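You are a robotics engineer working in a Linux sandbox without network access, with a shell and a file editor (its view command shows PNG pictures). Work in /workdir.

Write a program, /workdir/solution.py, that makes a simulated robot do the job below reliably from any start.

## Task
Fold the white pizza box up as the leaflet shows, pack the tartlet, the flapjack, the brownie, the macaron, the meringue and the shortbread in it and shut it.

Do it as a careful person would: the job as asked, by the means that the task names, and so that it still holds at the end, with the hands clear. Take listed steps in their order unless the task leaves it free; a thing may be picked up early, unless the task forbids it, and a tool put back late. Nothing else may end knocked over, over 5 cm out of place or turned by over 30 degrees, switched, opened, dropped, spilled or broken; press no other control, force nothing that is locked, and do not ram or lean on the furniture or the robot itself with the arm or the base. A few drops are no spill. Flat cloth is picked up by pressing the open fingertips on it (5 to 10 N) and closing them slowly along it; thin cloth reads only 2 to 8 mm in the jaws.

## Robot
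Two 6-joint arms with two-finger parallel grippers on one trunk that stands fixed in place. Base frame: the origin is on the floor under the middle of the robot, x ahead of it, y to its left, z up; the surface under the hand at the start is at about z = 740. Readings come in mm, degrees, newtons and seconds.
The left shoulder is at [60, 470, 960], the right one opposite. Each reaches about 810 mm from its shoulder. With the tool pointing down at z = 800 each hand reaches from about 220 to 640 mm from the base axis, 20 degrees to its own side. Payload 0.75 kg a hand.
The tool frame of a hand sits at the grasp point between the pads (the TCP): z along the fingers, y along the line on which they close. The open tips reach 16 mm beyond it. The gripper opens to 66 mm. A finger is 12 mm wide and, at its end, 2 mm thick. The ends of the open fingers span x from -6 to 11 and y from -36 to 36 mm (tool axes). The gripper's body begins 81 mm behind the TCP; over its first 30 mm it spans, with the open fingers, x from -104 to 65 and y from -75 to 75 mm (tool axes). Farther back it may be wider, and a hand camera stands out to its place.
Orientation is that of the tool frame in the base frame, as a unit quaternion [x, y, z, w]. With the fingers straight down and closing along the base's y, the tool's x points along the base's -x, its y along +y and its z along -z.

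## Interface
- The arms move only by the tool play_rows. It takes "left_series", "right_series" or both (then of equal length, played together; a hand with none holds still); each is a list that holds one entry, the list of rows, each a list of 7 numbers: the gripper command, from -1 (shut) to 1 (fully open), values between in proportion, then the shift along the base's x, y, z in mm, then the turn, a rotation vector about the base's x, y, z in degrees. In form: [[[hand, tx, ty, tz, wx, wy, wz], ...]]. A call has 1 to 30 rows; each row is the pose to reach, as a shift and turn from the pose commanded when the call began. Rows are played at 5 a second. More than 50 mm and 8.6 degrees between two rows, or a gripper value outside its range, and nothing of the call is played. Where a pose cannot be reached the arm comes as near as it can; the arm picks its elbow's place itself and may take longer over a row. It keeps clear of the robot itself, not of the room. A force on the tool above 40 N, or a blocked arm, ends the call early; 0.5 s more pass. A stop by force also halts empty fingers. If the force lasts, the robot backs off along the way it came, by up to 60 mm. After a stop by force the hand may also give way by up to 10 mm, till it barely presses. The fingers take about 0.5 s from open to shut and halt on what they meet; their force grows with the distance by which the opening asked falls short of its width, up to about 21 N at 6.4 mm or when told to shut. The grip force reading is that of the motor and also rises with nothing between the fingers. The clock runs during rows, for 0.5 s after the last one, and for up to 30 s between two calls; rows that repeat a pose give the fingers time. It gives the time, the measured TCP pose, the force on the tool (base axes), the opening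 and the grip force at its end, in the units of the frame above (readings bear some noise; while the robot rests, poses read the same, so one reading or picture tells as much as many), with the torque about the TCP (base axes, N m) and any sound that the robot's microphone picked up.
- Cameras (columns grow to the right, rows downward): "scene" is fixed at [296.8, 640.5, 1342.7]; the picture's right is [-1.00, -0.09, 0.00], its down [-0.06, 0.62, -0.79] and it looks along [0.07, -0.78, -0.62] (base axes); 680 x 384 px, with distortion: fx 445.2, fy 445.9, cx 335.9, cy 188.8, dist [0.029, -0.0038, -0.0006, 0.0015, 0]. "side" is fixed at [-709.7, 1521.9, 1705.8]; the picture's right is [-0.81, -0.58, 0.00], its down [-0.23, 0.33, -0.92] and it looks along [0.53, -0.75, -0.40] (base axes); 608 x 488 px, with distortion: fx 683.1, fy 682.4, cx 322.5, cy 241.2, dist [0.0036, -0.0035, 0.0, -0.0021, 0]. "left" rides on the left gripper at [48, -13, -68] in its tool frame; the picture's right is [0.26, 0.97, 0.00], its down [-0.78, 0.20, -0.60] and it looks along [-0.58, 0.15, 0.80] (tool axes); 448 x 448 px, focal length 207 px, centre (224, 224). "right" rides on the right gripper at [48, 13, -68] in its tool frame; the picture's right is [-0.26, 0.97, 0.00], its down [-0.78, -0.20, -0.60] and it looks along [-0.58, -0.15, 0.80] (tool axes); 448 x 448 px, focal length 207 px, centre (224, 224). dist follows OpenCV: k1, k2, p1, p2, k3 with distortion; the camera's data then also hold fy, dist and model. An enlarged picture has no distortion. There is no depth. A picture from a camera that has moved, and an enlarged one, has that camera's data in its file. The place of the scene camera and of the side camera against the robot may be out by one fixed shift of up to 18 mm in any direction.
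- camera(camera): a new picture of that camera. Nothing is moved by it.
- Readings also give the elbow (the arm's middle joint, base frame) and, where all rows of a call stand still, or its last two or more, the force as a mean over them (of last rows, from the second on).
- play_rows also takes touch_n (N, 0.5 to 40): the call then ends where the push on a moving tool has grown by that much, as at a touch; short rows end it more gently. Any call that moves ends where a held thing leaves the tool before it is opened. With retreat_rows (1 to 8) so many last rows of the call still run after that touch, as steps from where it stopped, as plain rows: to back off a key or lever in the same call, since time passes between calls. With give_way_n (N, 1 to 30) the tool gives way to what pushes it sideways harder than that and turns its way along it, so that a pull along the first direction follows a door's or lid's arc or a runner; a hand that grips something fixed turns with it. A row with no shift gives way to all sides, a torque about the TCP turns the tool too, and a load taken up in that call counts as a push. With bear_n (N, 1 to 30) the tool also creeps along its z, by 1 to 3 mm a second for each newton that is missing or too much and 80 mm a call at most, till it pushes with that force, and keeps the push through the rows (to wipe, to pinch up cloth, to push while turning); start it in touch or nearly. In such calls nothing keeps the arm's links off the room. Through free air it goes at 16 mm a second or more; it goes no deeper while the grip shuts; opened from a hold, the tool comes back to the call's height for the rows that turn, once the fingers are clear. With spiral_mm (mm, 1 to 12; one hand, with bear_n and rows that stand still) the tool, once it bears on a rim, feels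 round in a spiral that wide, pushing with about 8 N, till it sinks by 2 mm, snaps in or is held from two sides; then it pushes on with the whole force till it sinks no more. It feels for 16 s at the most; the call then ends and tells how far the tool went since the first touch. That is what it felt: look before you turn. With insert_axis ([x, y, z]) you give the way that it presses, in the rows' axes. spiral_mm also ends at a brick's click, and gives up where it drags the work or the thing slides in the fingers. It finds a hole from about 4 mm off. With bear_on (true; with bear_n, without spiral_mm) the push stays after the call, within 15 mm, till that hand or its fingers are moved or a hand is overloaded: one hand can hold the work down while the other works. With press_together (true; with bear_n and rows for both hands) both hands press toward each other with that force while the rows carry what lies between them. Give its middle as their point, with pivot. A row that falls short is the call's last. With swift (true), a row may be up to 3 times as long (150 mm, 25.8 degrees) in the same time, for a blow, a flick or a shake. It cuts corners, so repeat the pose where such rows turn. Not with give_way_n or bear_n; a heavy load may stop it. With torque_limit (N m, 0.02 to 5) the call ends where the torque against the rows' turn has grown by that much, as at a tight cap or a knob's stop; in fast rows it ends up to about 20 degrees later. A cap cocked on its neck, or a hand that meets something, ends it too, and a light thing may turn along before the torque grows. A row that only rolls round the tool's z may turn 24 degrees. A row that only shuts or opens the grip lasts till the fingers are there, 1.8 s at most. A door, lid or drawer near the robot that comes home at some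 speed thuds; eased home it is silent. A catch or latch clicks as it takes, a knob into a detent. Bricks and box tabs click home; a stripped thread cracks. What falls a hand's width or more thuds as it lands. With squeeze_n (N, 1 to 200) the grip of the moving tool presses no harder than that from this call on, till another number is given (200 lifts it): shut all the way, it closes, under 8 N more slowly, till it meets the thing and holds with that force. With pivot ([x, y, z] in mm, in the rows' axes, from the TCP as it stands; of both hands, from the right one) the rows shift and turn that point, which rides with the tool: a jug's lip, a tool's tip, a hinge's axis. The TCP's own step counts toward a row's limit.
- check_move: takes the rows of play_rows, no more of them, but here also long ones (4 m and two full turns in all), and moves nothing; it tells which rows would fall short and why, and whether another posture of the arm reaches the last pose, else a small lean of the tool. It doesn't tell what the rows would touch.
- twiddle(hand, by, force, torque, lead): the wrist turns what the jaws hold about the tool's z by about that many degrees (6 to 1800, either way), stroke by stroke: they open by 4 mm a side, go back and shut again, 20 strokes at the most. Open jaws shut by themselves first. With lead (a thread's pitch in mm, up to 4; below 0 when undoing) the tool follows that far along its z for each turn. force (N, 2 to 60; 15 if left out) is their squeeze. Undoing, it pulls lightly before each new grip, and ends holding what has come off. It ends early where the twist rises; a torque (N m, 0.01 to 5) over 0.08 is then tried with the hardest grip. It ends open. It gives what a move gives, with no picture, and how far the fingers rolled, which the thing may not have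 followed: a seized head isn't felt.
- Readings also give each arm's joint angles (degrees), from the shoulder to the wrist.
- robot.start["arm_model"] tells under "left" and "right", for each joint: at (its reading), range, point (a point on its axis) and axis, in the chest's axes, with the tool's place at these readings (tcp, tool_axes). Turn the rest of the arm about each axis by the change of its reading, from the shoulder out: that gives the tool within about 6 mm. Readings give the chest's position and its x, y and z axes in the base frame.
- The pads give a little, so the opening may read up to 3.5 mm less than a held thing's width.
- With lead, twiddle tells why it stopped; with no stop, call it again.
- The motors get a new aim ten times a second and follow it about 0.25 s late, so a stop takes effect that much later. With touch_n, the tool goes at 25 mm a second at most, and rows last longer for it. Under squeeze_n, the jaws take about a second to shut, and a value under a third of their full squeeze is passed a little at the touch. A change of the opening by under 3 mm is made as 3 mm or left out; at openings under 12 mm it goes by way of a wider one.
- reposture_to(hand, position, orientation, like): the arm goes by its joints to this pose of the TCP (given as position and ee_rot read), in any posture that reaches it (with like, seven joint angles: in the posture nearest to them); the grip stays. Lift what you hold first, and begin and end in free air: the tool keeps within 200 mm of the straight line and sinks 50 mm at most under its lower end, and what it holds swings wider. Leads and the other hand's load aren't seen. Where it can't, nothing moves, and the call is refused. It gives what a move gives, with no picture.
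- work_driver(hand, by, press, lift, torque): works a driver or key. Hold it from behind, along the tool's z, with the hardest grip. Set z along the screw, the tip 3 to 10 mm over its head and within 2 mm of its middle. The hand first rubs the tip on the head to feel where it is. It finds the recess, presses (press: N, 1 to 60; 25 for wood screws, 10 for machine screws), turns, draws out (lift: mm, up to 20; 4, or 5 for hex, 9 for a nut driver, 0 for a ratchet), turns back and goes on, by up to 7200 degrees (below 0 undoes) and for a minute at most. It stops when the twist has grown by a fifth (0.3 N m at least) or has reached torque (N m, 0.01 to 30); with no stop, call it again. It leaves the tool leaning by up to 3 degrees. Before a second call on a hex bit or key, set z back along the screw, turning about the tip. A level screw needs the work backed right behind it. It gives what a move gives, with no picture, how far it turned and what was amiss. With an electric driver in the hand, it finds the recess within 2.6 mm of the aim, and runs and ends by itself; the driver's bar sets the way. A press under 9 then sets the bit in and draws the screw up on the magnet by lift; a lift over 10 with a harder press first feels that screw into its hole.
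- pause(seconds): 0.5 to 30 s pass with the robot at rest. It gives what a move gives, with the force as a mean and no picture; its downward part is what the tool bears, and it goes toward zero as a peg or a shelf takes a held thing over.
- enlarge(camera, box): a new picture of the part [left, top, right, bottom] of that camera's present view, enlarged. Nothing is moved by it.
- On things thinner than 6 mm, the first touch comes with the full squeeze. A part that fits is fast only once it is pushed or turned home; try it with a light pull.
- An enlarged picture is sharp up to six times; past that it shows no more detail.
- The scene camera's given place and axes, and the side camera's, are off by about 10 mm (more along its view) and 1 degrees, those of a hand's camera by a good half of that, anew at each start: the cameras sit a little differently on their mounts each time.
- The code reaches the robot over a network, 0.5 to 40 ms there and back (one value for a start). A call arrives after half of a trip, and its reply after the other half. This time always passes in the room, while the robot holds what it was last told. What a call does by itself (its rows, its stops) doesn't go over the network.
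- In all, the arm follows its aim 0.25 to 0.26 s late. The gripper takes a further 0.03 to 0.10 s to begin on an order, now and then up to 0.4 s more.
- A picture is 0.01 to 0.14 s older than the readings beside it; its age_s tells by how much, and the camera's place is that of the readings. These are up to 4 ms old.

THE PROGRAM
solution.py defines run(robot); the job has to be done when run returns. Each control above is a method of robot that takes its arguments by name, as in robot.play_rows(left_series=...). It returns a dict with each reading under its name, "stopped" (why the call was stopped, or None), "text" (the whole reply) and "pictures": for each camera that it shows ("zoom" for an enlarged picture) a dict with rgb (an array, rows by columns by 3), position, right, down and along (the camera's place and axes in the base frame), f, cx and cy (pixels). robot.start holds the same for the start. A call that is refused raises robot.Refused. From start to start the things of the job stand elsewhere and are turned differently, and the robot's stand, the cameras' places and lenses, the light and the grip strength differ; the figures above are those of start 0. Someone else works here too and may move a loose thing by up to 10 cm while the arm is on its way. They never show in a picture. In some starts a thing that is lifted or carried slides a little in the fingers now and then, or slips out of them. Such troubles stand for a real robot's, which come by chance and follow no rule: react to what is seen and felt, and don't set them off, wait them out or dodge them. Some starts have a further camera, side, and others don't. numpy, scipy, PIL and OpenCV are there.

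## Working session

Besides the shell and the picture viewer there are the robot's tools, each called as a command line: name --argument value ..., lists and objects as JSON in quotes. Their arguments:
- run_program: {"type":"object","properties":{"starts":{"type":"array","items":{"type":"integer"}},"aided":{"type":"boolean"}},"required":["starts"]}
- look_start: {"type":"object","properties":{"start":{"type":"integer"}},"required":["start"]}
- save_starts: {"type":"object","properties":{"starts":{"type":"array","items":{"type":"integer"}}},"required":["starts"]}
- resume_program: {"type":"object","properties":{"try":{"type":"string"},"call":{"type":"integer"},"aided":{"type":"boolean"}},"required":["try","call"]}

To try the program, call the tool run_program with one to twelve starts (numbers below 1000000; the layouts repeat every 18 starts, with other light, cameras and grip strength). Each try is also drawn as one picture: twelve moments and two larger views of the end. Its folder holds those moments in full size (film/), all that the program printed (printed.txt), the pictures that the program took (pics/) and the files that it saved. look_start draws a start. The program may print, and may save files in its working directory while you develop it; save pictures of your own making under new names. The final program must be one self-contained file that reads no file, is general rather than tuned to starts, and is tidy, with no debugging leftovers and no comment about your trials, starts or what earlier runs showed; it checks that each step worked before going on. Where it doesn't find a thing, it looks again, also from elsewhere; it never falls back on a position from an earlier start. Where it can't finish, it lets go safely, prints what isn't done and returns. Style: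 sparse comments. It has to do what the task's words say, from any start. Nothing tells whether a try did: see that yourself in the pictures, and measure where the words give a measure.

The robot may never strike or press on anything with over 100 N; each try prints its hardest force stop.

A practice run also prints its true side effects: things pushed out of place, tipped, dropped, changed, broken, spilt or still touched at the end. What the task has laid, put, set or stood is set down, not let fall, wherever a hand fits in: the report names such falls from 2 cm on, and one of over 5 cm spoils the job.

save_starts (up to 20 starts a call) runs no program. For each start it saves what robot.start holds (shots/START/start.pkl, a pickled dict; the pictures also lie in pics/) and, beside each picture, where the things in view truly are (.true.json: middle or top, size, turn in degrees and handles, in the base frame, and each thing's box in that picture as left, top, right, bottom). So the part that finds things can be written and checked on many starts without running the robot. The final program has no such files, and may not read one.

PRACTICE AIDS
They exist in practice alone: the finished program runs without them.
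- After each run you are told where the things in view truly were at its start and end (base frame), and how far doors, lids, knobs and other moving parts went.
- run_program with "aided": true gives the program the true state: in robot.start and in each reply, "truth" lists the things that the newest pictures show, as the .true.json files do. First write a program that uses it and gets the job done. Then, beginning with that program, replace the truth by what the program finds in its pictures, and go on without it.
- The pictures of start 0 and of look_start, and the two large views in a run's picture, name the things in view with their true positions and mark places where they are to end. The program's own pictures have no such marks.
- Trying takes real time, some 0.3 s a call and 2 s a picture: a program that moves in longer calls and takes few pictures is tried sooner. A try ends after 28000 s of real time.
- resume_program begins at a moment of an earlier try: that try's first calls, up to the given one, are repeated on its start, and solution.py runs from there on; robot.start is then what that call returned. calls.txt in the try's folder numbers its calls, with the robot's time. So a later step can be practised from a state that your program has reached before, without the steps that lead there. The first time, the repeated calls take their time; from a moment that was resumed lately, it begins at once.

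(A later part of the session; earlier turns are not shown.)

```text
truly, at the start (base frame, mm): white pizza box middle [337.0, -252.0, 741.0], turned -171.0 degrees; tartlet middle [569.0, 24.0, 753.0], turned 81.0 degrees; white pizza box inside top [338.0, -254.0, 743.0], turned -171.0 degrees; flapjack middle [587.0, 104.0, 753.0], turned 165.0 degrees; brownie middle [485.0, 43.0, 754.0], turned 72.0 degrees; macaron middle [503.0, 123.0, 754.0], turned 84.0 degrees; meringue middle [401.0, 62.0, 754.0], turned 170.0 degrees; shortbread middle [419.0, 142.0, 752.0], turned 163.0 degrees; white pizza box front wall middle [317.0, -123.0, 741.0], turned to -0.0 degrees (shut 90.0, open 0.0); white pizza box wall top middle [313.0, -96.0, 741.0], turned to 0.0 degrees (shut 90.0, open 0.0); white pizza box inner wall middle [309.0, -69.0, 741.0], turned to 0.0 degrees (shut 90.0, open 0.0); white pizza box left front ear middle [441.0, -102.0, 741.0], turned to -0.0 degrees (shut 90.0, open 0.0); white pizza box right front ear middle [193.0, -140.0, 741.0], turned to -0.0 degrees (shut 90.0, open 0.0); small baking tray middle [494.0, 83.0, 744.0], turned 77.0 degrees; white pizza box left side middle [461.0, -233.0, 741.0], turned to 0.0 degrees (shut 90.0, open 0.0); white pizza box right side middle [213.0, -271.0, 741.0], turned to 0.0 degrees (shut 90.0, open 0.0)
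truly, at the end (base frame, mm): white pizza box middle [384.0, -217.0, 742.0], turned -178.0 degrees; tartlet middle [569.0, 24.0, 753.0], turned 81.0 degrees; white pizza box inside top [384.0, -219.0, 743.0], turned -178.0 degrees; flapjack middle [587.0, 104.0, 753.0], turned 165.0 degrees; brownie middle [485.0, 43.0, 754.0], turned 72.0 degrees; macaron middle [503.0, 123.0, 754.0], turned 84.0 degrees; meringue middle [401.0, 62.0, 754.0], turned 170.0 degrees; shortbread middle [419.0, 142.0, 752.0], turned 163.0 degrees; white pizza box lid middle [393.0, -473.0, 741.0], turned to 0.1 degrees (shut 90.0, open 0.0); white pizza box right lid wing middle [277.0, -481.0, 746.0], turned to 14.1 degrees (shut 90.0, open 0.0); white pizza box lid flap middle [397.0, -594.0, 742.0], turned to 0.2 degrees (shut 90.0, open 0.0); white pizza box back wall middle [388.0, -348.0, 742.0], turned to -0.1 degrees (shut 90.0, open 0.0); white pizza box left lid wing middle [509.0, -472.0, 743.0], turned to 4.3 degrees (shut 90.0, open 0.0); white pizza box right back ear middle [263.0, -352.0, 743.0], turned to 0.2 degrees (shut 90.0, open 0.0); white pizza box left back ear middle [514.0, -343.0, 742.0], turned to 0.2 degrees (shut 90.0, open 0.0); box leaflet middle [647.0, -338.0, 873.0], turned -95.0 degrees
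truly, parts that move: white pizza box front wall turns from 90 (shut) to 0 (open) degrees: -0 at the start, -0 to 0.3 on the way, 0.1 at the end; white pizza box wall top turns from 90 (shut) to 0 (open) degrees: 0 at the start, 0 to 0 on the way, -0 at the end; white pizza box inner wall turns from 90 (shut) to 0 (open) degrees: 0 at the start, 0 to 0 on the way, -0 at the end; white pizza box left front ear turns from 90 (shut) to 0 (open) degrees: -0 at the start, -0 to 0.2 on the way, 0.2 at the end; white pizza box right front ear turns from 90 (shut) to 0 (open) degrees: -0 at the start, -0 to 0.2 on the way, 0.2 at the end; white pizza box left side turns from 90 (shut) to 0 (open) degrees: 0 at the start, 0 to 14.2 on the way, 0.5 at the end; white pizza box right side turns from 90 (shut) to 0 (open) degrees: 0 at the start, 0 to 19.9 on the way, 4 at the end; white pizza box back wall turns from 90 (shut) to 0 (open) degrees: -0 at the start, -0.1 to 0.2 on the way, -0.1 at the end

start 133: the program ran to its end; ended at 233 s after 189 calls; force stops 0; side effects: none; picture: runs/103_start133/film.png
truly, at the start (base frame, mm): white pizza box middle [376.0, -209.0, 741.0], turned -160.0 degrees; tartlet middle [419.0, 268.0, 753.0], turned -154.0 degrees; white pizza box inside top [377.0, -210.0, 743.0], turned -160.0 degrees; flapjack middle [343.0, 237.0, 753.0], turned -70.0 degrees; brownie middle [452.0, 188.0, 754.0], turned -163.0 degrees; macaron middle [376.0, 157.0, 754.0], turned -151.0 degrees; meringue middle [484.0, 109.0, 754.0], turned -65.0 degrees; shortbread middle [409.0, 78.0, 752.0], turned -72.0 degrees; white pizza box front wall middle [332.0, -86.0, 741.0], turned to -0.0 degrees (shut 90.0, open 0.0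); white pizza box wall top middle [323.0, -60.0, 741.0], turned to -0.0 degrees (shut 90.0, open 0.0); white pizza box inner wall middle [314.0, -35.0, 741.0], turned to -0.0 degrees (shut 90.0, open 0.0); small baking tray middle [414.0, 173.0, 744.0], turned -158.0 degrees; white pizza box left front ear middle [450.0, -42.0, 741.0], turned to 0.0 degrees (shut 90.0, open 0.0); white pizza box right front ear middle [214.0, -126.0, 742.0], turned to -0.0 degrees (shut 90.0, open 0.0); white pizza box left side middle [495.0, -166.0, 741.0], turned to 0.0 degrees (shut 90.0, open 0.0); white pizza box right side middle [258.0, -251.0, 741.0], turned to -0.0 degrees (shut 90.0, open 0.0)
truly, at the end (base frame, mm): white pizza box middle [361.0, -230.0, 742.0], turned -167.0 degrees; tartlet middle [412.0, 284.0, 753.0], turned -164.0 degrees; white pizza box inside top [361.0, -231.0, 743.0], turned -167.0 degrees; flapjack middle [332.0, 266.0, 753.0], turned -80.0 degrees; brownie middle [430.0, 200.0, 754.0], turned -173.0 degrees; macaron middle [351.0, 182.0, 754.0], turned -160.0 degrees; meringue middle [449.0, 116.0, 754.0], turned -75.0 degrees; shortbread middle [369.0, 99.0, 752.0], turned -82.0 degrees; white pizza box lid middle [418.0, -479.0, 741.0], turned to 0.1 degrees (shut 90.0, open 0.0); white pizza box right lid wing middle [307.0, -509.0, 747.0], turned to 16.3 degrees (shut 90.0, open 0.0); white pizza box lid flap middle [445.0, -597.0, 742.0], turned to 0.2 degrees (shut 90.0, open 0.0); white pizza box back wall middle [390.0, -357.0, 742.0], turned to -0.1 degrees (shut 90.0, open 0.0); white pizza box left lid wing middle [532.0, -457.0, 744.0], turned to 8.2 degrees (shut 90.0, open 0.0); white pizza box right back ear middle [268.0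, -385.0, 747.0], turned to 0.2 degrees (shut 90.0, open 0.0); white pizza box left back ear middle [512.0, -329.0, 747.0], turned to 0.2 degrees (shut 90.0, open 0.0); white pizza box right side middle [239.0, -258.0, 747.0], turned to 12.3 degrees (shut 90.0, open 0.0)
truly, parts that move: white pizza box front wall turns from 90 (shut) to 0 (open) degrees: -0 at the start, -0 to 0.4 on the way, 0.2 at the end; white pizza box wall top turns from 90 (shut) to 0 (open) degrees: -0 at the start, -0 to 0.3 on the way, 0.2 at the end; white pizza box inner wall turns from 90 (shut) to 0 (open) degrees: -0 at the start, -0 to 0.3 on the way, 0.2 at the end; white pizza box left front ear turns from 90 (shut) to 0 (open) degrees: 0 at the start, 0 to 0.1 on the way, 0.1 at the end; white pizza box right front ear turns from 90 (shut) to 0 (open) degrees: -0 at the start, -0 to 0.1 on the way, 0 at the end; white pizza box left side turns from 90 (shut) to 0 (open) degrees: 0 at the start, 0 to 33.4 on the way, 13.2 at the end; white pizza box right side turns from 90 (shut) to 0 (open) degrees: -0 at the start, -0 to 32.3 on the way, 12.3 at the end; white pizza box back wall turns from 90 (shut) to 0 (open) degrees: 0 at the start, -0.1 to 0.1 on the way, -0.1 at the end

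start 137: the program ran to its end; ended at 344 s after 276 calls; force stops 0; side effects: none; picture: runs/103_start137/film.png
truly, at the start (base frame, mm): white pizza box middle [422.0, -127.0, 741.0], turned -170.0 degrees; tartlet middle [344.0, 218.0, 753.0], turned -16.0 degrees; white pizza box inside top [422.0, -129.0, 743.0], turned -170.0 degrees; flapjack middle [421.0, 189.0, 753.0], turned 68.0 degrees; brownie middle [375.0, 299.0, 754.0], turned -25.0 degrees; macaron middle [451.0, 270.0, 754.0], turned -13.0 degrees; meringue middle [405.0, 379.0, 754.0], turned 73.0 degrees; shortbread middle [481.0, 350.0, 752.0], turned 66.0 degrees; white pizza box right front ear middle [276.0, -18.0, 741.0], turned to -0.0 degrees (shut 90.0, open 0.0); white pizza box front wall middle [400.0, 2.0, 741.0], turned to -0.0 degrees (shut 90.0, open 0.0); white pizza box wall top middle [395.0, 29.0, 741.0], turned to 0.0 degrees (shut 90.0, open 0.0); white pizza box right side middle [298.0, -148.0, 741.0], turned to 0.0 degrees (shut 90.0, open 0.0); small baking tray middle [413.0, 284.0, 744.0], turned -20.0 degrees; white pizza box inner wall middle [391.0, 55.0, 741.0], turned to 0.0 degrees (shut 90.0, open 0.0); white pizza box left front ear middle [524.0, 24.0, 741.0], turned to -0.0 degrees (shut 90.0, open 0.0); white pizza box right back ear middle [320.0, -277.0, 741.0], turned to 0.0 degrees (shut 90.0, open 0.0)
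truly, at the end (base frame, mm): white pizza box middle [353.0, -136.0, 742.0], turned -164.0 degrees; tartlet middle [344.0, 218.0, 753.0], turned -16.0 degrees; white pizza box inside top [354.0, -138.0, 743.0], turned -164.0 degrees; flapjack middle [421.0, 189.0, 753.0], turned 68.0 degrees; brownie middle [375.0, 299.0, 754.0], turned -25.0 degrees; macaron middle [451.0, 270.0, 754.0], turned -13.0 degrees; meringue middle [405.0, 379.0, 754.0], turned 73.0 degrees; shortbread middle [481.0, 350.0, 752.0], turned 66.0 degrees; white pizza box lid middle [422.0, -383.0, 741.0], turned to 0.0 degrees (shut 90.0, open 0.0); white pizza box right lid wing middle [311.0, -418.0, 742.0], turned to 0.7 degrees (shut 90.0, open 0.0); white pizza box lid flap middle [454.0, -500.0, 742.0], turned to 0.5 degrees (shut 90.0, open 0.0); white pizza box back wall middle [388.0, -262.0, 741.0], turned to -0.0 degrees (shut 90.0, open 0.0); white pizza box left lid wing middle [534.0, -356.0, 746.0], turned to 12.2 degrees (shut 90.0, open 0.0); white pizza box right back ear middle [267.0, -295.0, 745.0], turned to 0.2 degrees (shut 90.0, open 0.0); white pizza box left back ear middle [509.0, -228.0, 744.0], turned to 0.2 degrees (shut 90.0, open 0.0); small baking tray middle [413.0, 284.0, 744.0], turned -20.0 degrees
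truly, parts that move: white pizza box right front ear turns from 90 (shut) to 0 (open) degrees: -0 at the start, -0 to 0.3 on the way, 0.3 at the end; white pizza box front wall turns from 90 (shut) to 0 (open) degrees: -0 at the start, -0 to 0.3 on the way, 0.1 at the end; white pizza box wall top turns from 90 (shut) to 0 (open) degrees: 0 at the start, 0 to 0 on the way, -0 at the end; white pizza box right side turns from 90 (shut) to 0 (open) degrees: 0 at the start, 0 to 29.4 on the way, 8.3 at the end; white pizza box inner wall turns from 90 (shut) to 0 (open) degrees: 0 at the start, 0 to 0 on the way, -0 at the end; white pizza box left front ear turns from 90 (shut) to 0 (open) degrees: -0 at the start, -0 to 0.1 on the way, 0 at the end; white pizza box right back ear turns from 90 (shut) to 0 (open) degrees: 0 at the start, 0 to 0.3 on the way, 0.2 at the end; white pizza box back wall turns from 90 (shut) to 0 (open) degrees: -0 at the start, -0.1 to 0.2 on the way, -0 at the end
```

```bash
cd /workdir; ls -d runs/10[2-3]*; grep -h "VAR" runs/10[23]_start*/log.txt | awk '{print $4,$5,$6,$10,$12,$14}' | sort | awk '{k=$1" "$2" v"$3; s[k]=s[k]" "$4">"$5} END{for(k in s) print k":"s[k]}' | sort
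```

```text
runs/102_start110
runs/103_start110
runs/103_start117
runs/103_start118
runs/103_start124
runs/103_start125
runs/103_start126
runs/103_start127
runs/103_start129
runs/103_start130
runs/103_start132
runs/103_start133
runs/103_start137
far wall v0: 0>0 0>0 0>1 0>13 0>13
far wall v1: 0>0 0>0 0>5 0>5 1>13
far wall v2: 0>0 0>0 0>10 0>14 0>4 0>5 0>9
far wing v0: 0>0 0>0 0>0 0>0 3>17
far wing v1: 0>0 0>0 0>0 0>1 0>1 0>10 0>16 0>2 0>4 1>4
far wing v2: 0>0 0>1 0>11 0>16 0>3 0>8 1>12 1>16 2>17
near wall v0: 0>1 0>1 0>12 0>12 0>12 0>12 0>13 0>3 0>4
near wall v1: 0>0 0>12 0>13 1>12 1>8
near wall v2: 0>0 0>0 0>0 0>0
near wing v0: 0>0 0>0 0>1 0>14 0>14 0>14 0>16 0>3 1>1 1>14
near wing v1: 0>0 0>0 1>0
near wing v2: 0>0 0>0 0>0 0>0 0>0 0>0 0>1
```

```bash
cd /workdir && wc -l p/*.py && cat p/h_fold.py
```

```text
   107 p/a_geo.py
   134 p/b_box.py
   265 p/c_arm.py
   268 p/d_see.py
    55 p/e_cal.py
    67 p/e_food.py
   117 p/f_room.py
   333 p/g_bench.py
   264 p/h_fold.py
   165 p/i_front.py
   186 p/j_lid.py
   212 p/k_pack.py
    94 p/y_run.py
  2267 total


# ---------------------------------------------------------------- side walls, wings and the lid's flap

# places along the crease, which way round the hand is, its lean and its greatest tilt
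GRIPS = {'near wall': ((0, -70, 50), 1, 0, 48), 'far wall': ((-20, 30, -65), -1, 0, 48), 'near wing': ((0, 35, -35), 1, 0, 48),
         'far wing': ((0, -35, 35), -1, -15, 48), 'flap': ((0, -40, 40), -1, 0, 38)}
# the angle to be reached and the least that will do, the first overbend and the greatest
BENDS = {'wall': (89, 84, 162, 168), 'wing': (96, 92, 168, 180), 'flap': (77.5, 74.5, 128, 150)}
SET = .585    # the part of a bend that the card keeps
ROLL = 38     # the tilt of the hand that a crease needs
INWARD = 7
BITES = (12, 10.5)    # N of squeeze on a flat panel's edge, in turn as it slips out


def on_flap(angle, radius):
    """The point of a flap's outer face, across its crease and up."""
    return radius * ray(angle) + CARD / 2 * (ray(angle - 90) + (0, 1))


class Flap:
    """Folds a panel up with one hand: one fingertip holds the card down behind the crease, the other works the panel.
    A stance is that fingertip's x (outward from the crease), the hand's tilt and opening, and its push down and inward."""

    def __init__(self, bench, name):
        self.bench, self.hand, self.name = bench, bench.right, name
        self.places, self.flip, self.lean, self.roll = GRIPS[name]
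        _, point, way, outline = PANELS[name]
        self.crease = frame(rot(Z * way), (*point, 0))
        self.length = ((np.array(outline) - point) @ ray(way)).max()
        self.anchor, self.misses = -12 if self.length > 44 else -15, 0
        self.flat = bench.angles[name] < 6    # from here on judged by touch: a slight rise hardly shows in a picture
        self.work_at(self.places[0])

    def work_at(self, along):
        """Gives the margin that this place along the crease leaves the hand."""
        self.frame, self.felt_at = self.crease @ shift(y=along), None
        self.level = self.skew = self.extra = 0
        self.lookout = self.pose(-85 - 13 * self.flip, 0, 65, 150)
        stances = (self.anchor, -4, 65), (-28, 14, 50), (-28, 25, 50), (self.anchor, ROLL, 45), (-40, ROLL, 25)
        self.needs = [(self.hand, T) for T in [self.pose(*stance) for stance in stances] + [self.lookout]]
        return self.bench.margin(self.needs, self.bench.box)

    def pose(self, x, tilt, opening, z=CARD):
        lean = self.lean * np.clip((tilt - 13) / 15, 0, 1)
        z += self.level + 2.2 * max(0, sin(tilt)) + 5.1 * abs(sin(lean)) * cos(tilt)
        R = rot(-Y * (tilt + self.skew)) @ rot(X * lean) @ down(-90 * self.flip)
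        return self.frame @ tip_pose((x, 0, z), R, -self.flip * opening / 2)

    def on_outer_tip(self, x, opening):
        return self.pose(x, -np.degrees(CARD / opening) - 2, opening, CARD + .035 * opening)

    def tip(self, side):
        return apply(inv(self.frame), self.hand.tip(side * self.flip))

    def play(self, stances, shut=False, **options):
        path = []
        for stance in np.array(stances, float):
            n = int(max(1, *np.ceil(abs(stance - self.stance)[:3] / (8, 6, 8))))
            path += list(np.linspace(self.stance, stance, n + 1)[1:])
            self.stance = stance
        self.hand.play([self.pose(*s[:3]) for s in path], [0 if shut else s[2] for s in path],
                       [self.frame[:3, :3] @ (-s[4], 0, -s[3]) for s in path], finger=-self.flip, **options)

    def press(self, stances, force, inward=0, **options):
        self.play([(*s, force + self.extra, inward) for s in stances], **options)
        self.extra = np.clip(self.extra + .6 * (force - self.hand.arm.force[2]), -6, 14)

    def feel(self):
        """Finds the table's height and slope for this hand by touching it with each fingertip."""
        opening = min(65.5, self.length - self.anchor + 6)
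        flat = -np.degrees(CARD / opening)
        self.level, self.skew, self.extra = 0, 0, 3
        self.hand.land(self.pose(self.anchor, flat - 2, opening, 8), opening)
        self.hand.go(self.on_outer_tip(self.anchor, opening), push=-10 * Z, finger=self.flip)
        self.outer_z, self.stance = self.tip(1)[2], np.array([self.anchor, flat - 2, opening, 0, 0])
        self.play([(self.anchor, flat + 2, opening, 12, 0)])
        self.inner_z = self.tip(-1)[2]
        if self.inner_z > CARD + 5.5:
            self.bench.room.misread[self.hand.arm.name][0] -= 5
            raise Blocked('the robot keeps the hand off the table')
        self.level, self.felt_at = self.inner_z - CARD, self.bench.pose
        self.skew = np.degrees((self.outer_z - self.level) / opening)

    def bite(self):
        """Takes the panel by its cut edge and rolls the hand up; gives the likely angle and its doubt."""
        hand, flat, x = self.hand, self.flat, self.anchor
        if self.felt_at is None or np.linalg.norm(self.felt_at - self.bench.pose) > 45:
            self.feel()
            hand.arm.rise(6, squeeze_n=200)
        span = self.length - x
        wide, tilt = min(65.5, span + 6), -np.degrees(CARD / span)
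        start = self.on_outer_tip(x + span + 5 - wide, wide)
        hand.go(shift(z=6) @ start, wide, step=18, hold=1)
        hand.arm.settle(1, 1.5)
        hand.play([start] * 2 + [self.on_outer_tip(x - d, span) for d in (1, 3, 4)], [wide] * 2 + [span] * 3,
                  np.array([(0, 0, -7)] * 2 + [(-3, 0, -7)] * 3) @ self.frame[:3, :3].T, finger=self.flip)
        x, force, inward = self.tip(-1)[0], 21 if flat else 17, INWARD if flat else 5
        self.stance = np.array([x, tilt - 2, span, 8, 2])
        tilt += -.15 if flat else 1.5
        for _ in range(3):
            self.press([(x, tilt, span)], force - 3, 2)
            outer, inner = self.tip(1)[2] - self.outer_z, self.tip(-1)[2] - self.inner_z
            if not flat or inner < .3 and outer < .25 and abs(hand.arm.force[2] - force + 3) < 5:
                break
            tilt -= np.degrees((outer - inner) / span) + .1 * np.sign(outer - inner) * (max(outer, inner) > .25)
        self.press([(x, tilt, span)] * 4, force - 3, inward / 2, shut=True, squeeze_n=BITES[self.misses % len(BITES)] if flat else 12)
        rolls = ([-2, -1], [0, 1.5, 3], [5, 7, 9], [11, 13, 15], [17, 19, 21], [23, 25])
        roll = self.roll
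        while roll > ROLL and self.bench.margin([(hand, self.pose(x, roll, 20))], self.bench.box) < 0:
            roll -= 2
        for tilts in rolls if flat else np.linspace(2, roll, 12).reshape(4, 3):
            width, x, tilt = hand.arm.width, self.tip(-1)[0], self.stance[1]
            if width < (span - 10 if flat else .8):
                break
            self.stance[[0, 2]] = x, width
            self.press([(x - (.6 if flat else 1) * (k + 1) / len(tilts), a,
                         max(width - 14 * (cos(tilt + 4) - cos(a + 4)), min(width, 2.6))) for k, a in enumerate(tilts)],
                       *((force, inward) if width > 8 else (8, 0)), shut=True)
        else:
            self.bench.pause(2)
        tilt, width = self.stance[1], hand.arm.width
        self.let_go()
        self.flat = 0 < tilt < 25 if flat else width < .8 and tilt < 30
        if flat:
            return (14.5, 3) if width > span - 10 else (np.interp(tilt, (12, 25), (0, 7)), 3) if tilt > 0 else (15, 15)
        return (24.5 + 1.6 * (self.length - width), 5) if width > 20 else (71, 6) if width > .8 else (6, 10)

    def let_go(self):
        x, tilt, width = self.tip(-1)[0], self.stance[1], self.hand.arm.width
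        rest, self.stance = self.anchor if width > 20 else -3, np.array([x, tilt, width, 10, 0])
        self.play([(x, tilt, width + 4, 6, 0), (x, tilt, width + 6, 5, 0), (x, .8 * tilt, max(width + 6, 52), 5, 0),
                   ((x + rest) / 2, tilt / 3, 64, 6, 0), (rest, 0, 64, 6, 0), (rest, 0, 64, 6, -2)], squeeze_n=200)
        self.hand.arm.rise(8)

    def overbend(self, top):
        """Bends the standing panel on toward the top angle and holds it there; gives the angle that it aimed at."""
        hand, rest = self.hand, self.bench.angles[self.name]
        x, stances = max(self.length * cos(rest) - 53, -self.length - 12), []
        for angle in np.linspace(rest, top, 12):
            reaches = [on_flap(angle, radius) - (x, 4) for radius in np.arange(self.length - 8, 12, -1)]
            reach = next((d for d in reaches if heading(d) < ROLL and np.linalg.norm(d) > 14), None)
            if reach is not None:
                stances.append((x, heading(reach), min(65, np.linalg.norm(reach))))
                reached = angle
        hand.go(self.pose(x, 15, 65, self.length), 65)
        hand.land(self.pose(x, 15, 65, 8), tries=1)
        self.stance, self.extra = np.array([x, 15, 65, 0, 0]), 2
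        self.press([(x, 15, 65)] * 2, 23)
        for k in range(0, len(stances), 4):
            self.press(stances[k:k + 4], 23)
        self.bench.pause(4)
        x = self.tip(-1)[0]
        self.press([(x, *s[1:]) for s in stances[:1:-1]] + [(x, 20, 65)], 12)
        hand.go(self.pose(x, 20, 65, 10), hold=1)
        hand.go(self.pose(x, 15, 65, self.length + 25), step=18)
        return reached

    def fold(self, wishes=()):
        bench, name, overbends = self.bench, self.name, 0
        target, least, top, greatest = BENDS[name.split()[-1]]
        for _ in range(20):
            if bench.angles[name] > least - 3 * (overbends > 2) and bench.doubts[name] < 3:
                return bench.settle({} if 'wall' in name else {name: min(bench.angles[name], target)})
            bench.ready(self.hand, self.lookout, self.needs, wishes)
            if bench.margin(self.needs, bench.box) < 0:
                self.work_at(max(self.places, key=self.work_at))
                bench.ready(self.hand, self.lookout, self.needs, wishes)
            angle, reached = bench.angles[name], 0
            try:
                if angle < 60:
                    bench.expect(name, *self.bite())
                elif angle < least:
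                    reached, overbends = self.overbend(top), overbends + 1
                    bench.expect(name, max(angle, SET * reached - 4), 7)
                    for ear in NAMES:
                        if PANELS[ear][0] == name:
                            bench.expect(ear, min(bench.angles[ear], -5), 8)
            except Blocked:
                self.hand.back_off(66)
                bench.expect(name, max(angle, min(angle + 12, 45)), 20)
            bench.pose_doubt = (10, 3)
            self.hand.go(self.lookout, 65)
            bench.sight(self.hand)
            if self.flat:
                self.misses += 1
                self.work_at(self.places[self.misses // 2 % len(self.places)])
            if reached == top:
                top = min(top + np.clip((target - bench.angles[name]) / SET, 0, 7), greatest)
        raise Failed(f'the {name} would not stay folded')


# ---------------------------------------------------------------- the ears

class Ear:
    """Folds an ear in: one fingertip holds the card down while the other sweeps round the ear's crease.
    Points are taken from that crease, x outward across the box and y outward along it."""

    def __init__(self, bench, name):
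        self.bench, self.hand, self.name = bench, bench.right, name
        self.signs = np.sign(PANELS[name][1])
        self.flip, self.top = 1, 159 if 'back' in name else 154
        if self.hand.roll(self.pose(np.array([-33, -27]), np.array([-22, 36]))) > 90:
            self.flip = -1

    def pose(self, anchor, tip, z=0, lean=0):
        span = np.linalg.norm(tip - anchor)
        tilt = min(7, np.degrees(5 / span)) if lean else np.interp(span, (9, 30), (3, 7))
        R = (rot(Z * heading((tip - anchor) * self.signs)) @ rot(-Y * tilt) @ rot(-X * lean * self.signs.prod())
             @ down(-90 * self.flip))
        return tip_pose((*(anchor + (101.5, 103.2)) * self.signs, CARD + z + 5 * sin(lean)), R, -self.flip * span / 2)

    def path(self):
        """The next stroke: the anchor, the other fingertip's points, the hand's lean and the angle that it leaves."""
        rest = self.bench.angles[self.name]
        if rest < 58:
            anchor, first, last, leaves = (np.array([-36, 5]), np.interp(rest, (-40, -8), (8, 25)), 84, 38) if rest < 20 else \
                (np.array([-33, -27]), np.interp(rest, (20, 40), (60, 72)), 130, 70)
            ways = ray(np.linspace(first, last, 13)).T
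            spans = np.clip(np.hypot(ways @ anchor, 10) - ways @ anchor, 11, 65)
            return anchor, anchor + spans[:, None] * ways, 0, leaves
        points = [12 * ray(rest + 90) + 9 * ray(rest)]
        anchor = np.array([-28, max(-56, points[0][1] - np.sqrt(65 ** 2 - (points[0][0] + 28) ** 2))])
        for angle in np.linspace(rest, self.top, 14):
            point = np.interp(angle, (rest, 120), (14, 28)) * ray(angle + 90)
            points.append(point + ray(angle) * (CARD / 2 + 8 * abs(sin(angle - heading(point - anchor)))))
        return anchor, np.array(points), 10, max(86, rest + 3)

    @property
    def needs(self):
        anchor, points, lean, _ = self.path()
        return [(self.hand, self.pose(anchor, point, z, lean)) for point, z in
                ((points[0], 0), (points[4], 0), (points[8], 0), (points[-1], 0), (points[0], 70))]

    def stroke(self):
        anchor, points, lean, leaves = self.path()
        hand, poses = self.hand, [self.pose(anchor, point, 0, lean) for point in points]
        spans = np.linalg.norm(points - anchor, axis=1)
        hand.fly(poses[0], spans[0])
        hand.land(shift(z=8) @ poses[0], tries=1)
        hand.play(poses[:1] * 2 + poses + poses[-1:], np.r_[spans[0], spans[0], spans, spans[-1]], -20 * Z, finger=-self.flip)
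        self.bench.pause(4)
        back = [*range(len(poses) - 2, 2, -1), 0 if lean else 2]
        hand.play([poses[k] for k in back], spans[back], -10 * Z, finger=-self.flip)
        hand.arm.rise(8)
        return leaves

    def fold(self, wishes):
        bench = self.bench
        lookout = self.pose(np.array([-33, -27]), np.array([-22, 36]), 120)
        least = 84.5 if 'back' in self.name else 81    # a back ear that sticks out jams the back wall
        for strokes in range(9):
            if bench.angles[self.name] > (least if strokes < 5 else 80) and bench.doubts[self.name] < 4:
                return bench.settle({self.name: min(bench.angles[self.name], 88)})
            self.top += 4 * (bench.angles[self.name] > 76 and self.top < 166)
            bench.ready(self.hand, lookout, self.needs, wishes)
            try:
                bench.expect(self.name, self.stroke(), 14)
            except Blocked:
                self.hand.back_off(60)
                bench.expect(self.name, 50, 25)
            self.hand.visit(lookout, 65)
            bench.sight(self.hand)
        raise Failed(f'the {self.name} would not stay folded')
```

```bash
cd /workdir && cat p/c_arm.py && cat mk.py
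```

```text
# ---------------------------------------------------------------- the arms

JOINTS = [0, 1, 3, 4, 5, 6]
STIFFNESS = np.array([1.5, 4.8, 4.0, 1.0, 1.9, .3])    # N m per degree
SAG = np.array([0, -.14, -.16, -.7, -.4, 0])           # degrees per N m of own weight
FRICTION = np.array([.26, .17, .2, .22, .18, .33])     # degrees
LOAD_FRICTION = np.array([0, .078, .11, 0, 0, 0])      # degrees per N m
TIPS = shift(3, 0, 16)    # a hand's pose is that of the point between its fingertips
WRIST, NEAREST, REACH, ELBOW_BEND = 216, 150, 592, 13
ROW = np.array([48, 8.3])


class Chain:
    def __init__(self, start, name):
        model = start['arm_model'][name]
        chest = frame(Rotation.from_matrix(np.array(start['chest axes']).T).as_matrix(), start['chest position'])
        self.at, self.range = np.array(model['at'])[JOINTS], np.array(model['range'])[JOINTS]
        self.points = apply(chest, model['point'])[JOINTS]
        axes = np.array(model['axis'])[JOINTS] @ chest[:3, :3].T
        self.axes = axes / np.linalg.norm(axes, axis=1)[:, None]
        self.tool = chest @ frame(Rotation.from_matrix(np.array(model['tool_axes']).T).as_matrix(), model['tcp'])
        self.shoulder, self.range[2, 0] = self.points[1], ELBOW_BEND

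    def links(self, q):
        T, points, axes = np.eye(4), [], []
        for point, axis, turn in zip(self.points, self.axes, q - self.at):
            points.append(T[:3, :3] @ point + T[:3, 3])
            axes.append(T[:3, :3] @ axis)
            T = T @ about(point, axis * turn)
        return T @ self.tool, np.array(points), np.array(axes)

    def pose(self, q):
        return self.links(q)[0]

    def jacobian(self, q):
        T, points, axes = self.links(q)
        return T, np.vstack([np.radians(np.cross(axes, T[:3, 3] - points)).T, axes.T])

    def weight(self, q):
        T, p, axes = self.links(q)
        mass = np.array([.79, .32, .41, .12, .62])
        centre = np.array([.3 * p[1] + .7 * p[2], .65 * p[2] + .35 * p[4], .17 * p[2] + .83 * p[4],
                           *apply(T, [(0, 0, -160), (-25, 0, -100)])])
        arm = np.einsum('jk,k,jki->ji', np.triu(np.ones((6, 5)), -1), mass, centre[None] - p[:, None])
        return 9.81e-3 * (arm[:, 0] * axes[:, 1] - arm[:, 1] * axes[:, 0])

    def solve(self, T, q):
        q, weights = np.array(q, float), np.array([1, 1, 1, 3, 3, 3])
        for _ in range(40):
            now, J = self.jacobian(q)
            e, J = delta(now, T), J * weights[:, None]
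            for _ in range(2):
                d = np.linalg.solve(J.T @ J + .02 * np.eye(6), J.T @ (e * weights))
                J = J * (np.clip(q + 1e-3 * np.sign(d), *self.range.T) != q)
            if abs(d).max() < .004:
                break
            q = np.clip(q + d * min(1, 15 / abs(d).max()), *self.range.T)
        return q


class Link:
    """Passes calls to the robot, keeps its last readings and counts the clicks that it hears."""

    def __init__(self, robot):
        self.robot, self.last, self.arms, self.clicks = robot, robot.start, [], 0

    def __call__(self, control, **arguments):
        reply = getattr(self.robot, control)(**arguments)
        if 'right_position' in reply:
            self.last = reply
        self.clicks += reply['text'].count('click')
        return reply


class Arm:
    """Moves the true tool: undoes the joints' offsets, and leads the soft joints by their sag, friction and load."""

    def __init__(self, link, name):
        self.link, self.name = link, name
        link.arms.append(self)
        self.chain = Chain(link.last, name)
        self.shoulder = self.chain.shoulder
        self.nominal_mount = inv(self.read() @ TIPS) @ camera_pose(link.last['pictures'][name])
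        self.calibrate(np.zeros(18))
        self.opening, self.trim, self.slip = self.width, np.zeros((2, 6)), np.zeros(6)
        self.command, self.goal, self.planned = self.read(), self.pose, self.joints
        self.synced = self.loaded = False

    def calibrate(self, errors):
        self.errors, self.offsets = errors, errors[:6]
        self.base = shift(*errors[6:9]) @ about(self.shoulder, errors[9:12])
        self.mount = nudge(self.nominal_mount, errors[12:])

    def read(self):
        last = self.link.last
        return frame(Rotation.from_quat(last[self.name + '_ee_rot']).as_matrix(), last[self.name + '_position'])

    @property
    def joints(self):
        q = np.array(self.link.last[self.name + '_joint angles'])[JOINTS]
        T, J = self.chain.jacobian(q)
        return q + np.linalg.solve(J.T @ J + np.eye(6), J.T @ delta(T, self.read()))

    @property
    def pose(self):
        return self.pose_at(self.joints)

    @property
    def width(self):
        return self.link.last[self.name + '_width']

    @property
    def force(self):
        return np.array(self.link.last[self.name + '_ft_force'])

    @property
    def balls(self):
        """Balls (centre, radius) that cover the hand and the forearm."""
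        hand = np.array([(-.08 * h, side * (self.width / 2 + 1 + .2 * h), -h, 7 + .3 * h)
                         for side in (1, -1) for h in (3, 12, 24, 38, 56, 78)]
                        + [(0, 42, -110, 45), (0, -42, -110, 45), (50, 0, -100, 42), (-62, 0, -128, 58), (0, 0, -165, 55)])
        forearm = np.linspace(apply(self.pose, (0, 0, -WRIST)), self.link.last[self.name + '_elbow'], 6)
        return np.r_[np.c_[apply(self.pose, hand[:, :3]), hand[:, 3]], np.c_[forearm, np.full(6, 55)]]

    def pose_at(self, q):
        return self.base @ self.chain.pose(q + self.offsets) @ TIPS

    def misread(self, T):
        """How far from its true place the robot takes the hand to be, near that pose."""
        return (self.chain.pose(self.posture(T)) @ TIPS - T)[:3, 3]

    def joints_for(self, T, near):
        return self.chain.solve(inv(self.base) @ T @ inv(TIPS), near + self.offsets) - self.offsets

    def roll(self, T):
        wrist = apply(T, (0, 0, -WRIST))
        return wrap(heading(wrist - self.shoulder) - heading((T[1, 1] - T[0, 0], -T[1, 0] - T[0, 1])))

    def posture(self, T):
        sign = self.chain.axes[0, 2]
        bearing = heading(apply(T, (0, 0, -WRIST)) - self.shoulder)
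        return self.joints_for(T, np.array([sign * bearing, 20, 80, 0, 80, np.clip(sign * self.roll(T), -170, 170)]))

    def slack(self, T, plain=False):
        """How far the arm is from the limits of its reach, its shoulder and its wrist, for one pose or many.
        plain: it has to bend downward, so that no way between such poses flips it."""
        tool = T[..., :3, 2]
        wrist = T[..., :3, 3] - WRIST * tool - self.shoulder
        far, out = np.linalg.norm(wrist, axis=-1), np.linalg.norm(wrist[..., :2], axis=-1)
        slope, elbow = np.arctan2(wrist[..., 2], out), np.arccos(np.minimum(far / 606, 1))
        turned = ((wrist * tool)[..., :2].sum(-1) / out + 1j * tool[..., 2]) * np.exp(1j * (elbow - slope))
        bend, upper_arm = np.degrees([np.arccos(np.clip(turned.real, -1, 1)), slope + elbow])
        return np.min([REACH - far, out - NEAREST, 4 * (upper_arm - 12), 4 * (bend - 12), 4 * (122 - bend),
                       -500 * turned.imag + 500 * (not plain)], 0)

    def resync(self):
        """Gives the robot a known commanded pose again; only in free air."""
        target = shift(z=6) @ self.read()
        like = np.insert(self.posture(self.pose), 2, 0)
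        like[6] += 360 * np.round((self.joints[5] - like[6]) / 360)
        self.link('reposture_to', hand=self.name, position=target[:3, 3].tolist(),
                  orientation=Rotation.from_matrix(target[:3, :3]).as_quat().tolist(),
                  like=like.tolist())
        self.command, self.synced, self.loaded, self.goal = target, True, False, self.pose

    def lead(self, q, torque=0):
        weight = self.chain.weight(q)
        return SAG * weight + (FRICTION + LOAD_FRICTION * abs(weight - torque)) * self.slip + torque / STIFFNESS

    def play(self, poses, openings=None, push=(0, 0, 0), finger=0, slips=6, **options):
        """Follows the poses, pushing with the given force at the given fingertip (-1, 0 or 1)."""
        push = np.broadcast_to(np.asarray(push, float), (len(poses), 3))
        openings = np.broadcast_to(np.clip(self.opening if openings is None else openings, 0, 66), len(poses))
        loaded, before = bool(push.any()), self.joints
        q = self.planned if loaded and self.loaded else before
        rows, last, travel = [], self.command, np.zeros(6)
        for T, force, opening in zip(poses, push, openings):
            d = self.joints_for(T, q) - q
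            q, travel = q + d, np.where(travel * d < 0, 0, travel) + d
            self.slip = np.sign(d) + (self.slip - np.sign(d)) * np.exp(-abs(d) / (.25 if loaded else .06))
            J = self.chain.jacobian(q)[1]
            moment = np.cross(T[:3, :3] @ apply(TIPS, Y * finger * opening / 2), force)
            torque = (np.degrees(J[:3].T @ force) + J[3:].T @ moment) / 1000
            aim = q + self.lead(q, torque) + self.trim[0] * (1 - self.slip) / 2 + self.trim[1] * (1 + self.slip) / 2
            target = self.chain.pose(aim)
            way = steps(last, target, ROW * (3 if options.get('swift') else 1))
            rows += zip(way, np.linspace(self.opening, opening, len(way) + 1)[1:].tolist())
            last, self.opening = target, float(opening)
        self.planned, self.goal, self.loaded = q, poses[-1], loaded
        self.send(rows, options, slips)
        if not loaded:
            q = self.joints
            if abs(q - self.planned).max() > 15:
                self.lose('astray')
            self.trim *= np.exp(-abs(q - before) / 30)
            miss = np.clip(aim - q - self.lead(q), -1, 1)
            for k, way in enumerate((-1, 1)):
                self.trim[k] += np.where((self.slip * way > .7) & (travel * way > .08), .7 * (miss - self.trim[k]), 0)
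        return self.link.last

    def send(self, rows, options, slips=6):
        missed = 0
        while rows:
            series = [[w / 33 - 1, *delta(self.command, T).tolist()] for T, w in rows[:30]]
            reply = self.link('play_rows', **{self.name + '_series': [series]}, **options)
            slip = re.search(r'row (\d+).*left the tool', reply['stopped'] or '')
            short = re.search(r'out of reach.*?row (\d+).*?short by (\d+)', reply['text'])
            played = min(int(short[1]), len(series)) if short else len(series)
            self.command = rows[played - 1][0]
            if slip and slips:
                return self.go_on(rows[max(int(slip[1]), 1) - 1:] or rows[-1:], options, slips - 1)
            if short:    # such a row ends the call and leaves the commanded pose a little off
                missed, self.synced = missed + int(short[2]), False
            if reply['stopped'] or 'measured one' in reply['text'] or missed > 12:
                self.lose(reply['stopped'] or 'out of reach')
            rows = rows[played:]

    def go_on(self, rows, options, slips):
        """Card that slides in the fingers stops a call too, which drops both arms' commanded poses."""
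        work = [(arm, [(arm.command, arm.opening)], {}) for arm in self.link.arms if arm is not self and arm.loaded]
        for arm in self.link.arms:
            arm.command, arm.synced = shift(z=3) @ arm.read(), False
        for arm, ((first, opening), *rest), options in work + [(self, rows, options)]:
            arm.send([(T, opening) for T in steps(arm.command, first, (15, 5))] + rest, options, slips)

    def lose(self, why):
        for arm in self.link.arms if self.link.last['stopped'] else [self]:
            arm.command, arm.planned, arm.goal = arm.read(), arm.joints, arm.pose
            arm.synced = arm.loaded = False
        raise Blocked(f'{self.name} arm: {why}')

    def grip(self, opening, rows, squeeze=200):
        """Moves the fingers alone."""
        self.opening = float(np.clip(opening, 0, 66))
        self.send([(self.command, self.opening)] * rows, {'squeeze_n': squeeze})

    def go(self, T, opening=None, step=30, turn=7, hold=0, **options):
        return self.play(steps(self.goal, T, (step, turn)) + [T] * hold, opening, **options)

    def rise(self, height, **options):
        return self.go(shift(z=height) @ self.goal, **options)

    def fly(self, T, opening=None, speed=2):
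        """A move in free air: straight for the tool, and by the joints for its turn."""
        if not self.synced:
            self.resync()
        start, q = self.pose, self.joints
        turn = self.posture(T) - q
        n = int(max(abs(turn).max() / 7.5, gap(start, T)[0] / 35) / speed) + 1
        poses = [frame(self.pose_at(q + t * turn)[:3, :3], start[:3, 3] + t * (T[:3, 3] - start[:3, 3]))
                 for t in np.arange(1, n + 1) / n]
        self.play(poses, opening, **({'swift': True} if speed > 1 else {}))

    def settle(self, tries=2, tolerance=1):
        for _ in range(tries):
            miss = gap(self.pose, self.goal)
            if miss[0] < tolerance and miss[1] < .4 * tolerance:
                break
            self.play([self.goal])

    def look(self):
        self.link('pause', seconds=.7)
        return View(self, self.link('camera', camera=self.name)['pictures'][self.name])
"""python3 mk.py [last=N] [RUN_startS:CALL ...] [extra.py]  -> solution.py with the development wrapper"""
import sys,glob,pickle
src=''.join(open(f).read() for f in sorted(glob.glob('/workdir/p/[a-y]_*.py')))+open('/workdir/dbg.py').read()
last=99; res=[]
for a in sys.argv[1:]:
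    if a.startswith('last='): last=int(a[5:])
    elif a.endswith('.py'): src+=open(a).read()
    else:
        d,c=a.split(':'); sn=pickle.load(open(f'/workdir/runs/{d}/log.pkl','rb'))[0]
        if c[0]=='s': c=min(k for k in sn if pickle.loads(sn[k])[0]>=int(c[1:]))
        c=max(k for k in sn if k<=int(c)); res.append(sn[c]); print(d,'call',c,'step',pickle.loads(sn[c])[0])
src+=f'LAST={last}\nRESUME={res!r}\n'
compile(src,'solution.py','exec'); open('/workdir/solution.py','w').write(src)
```

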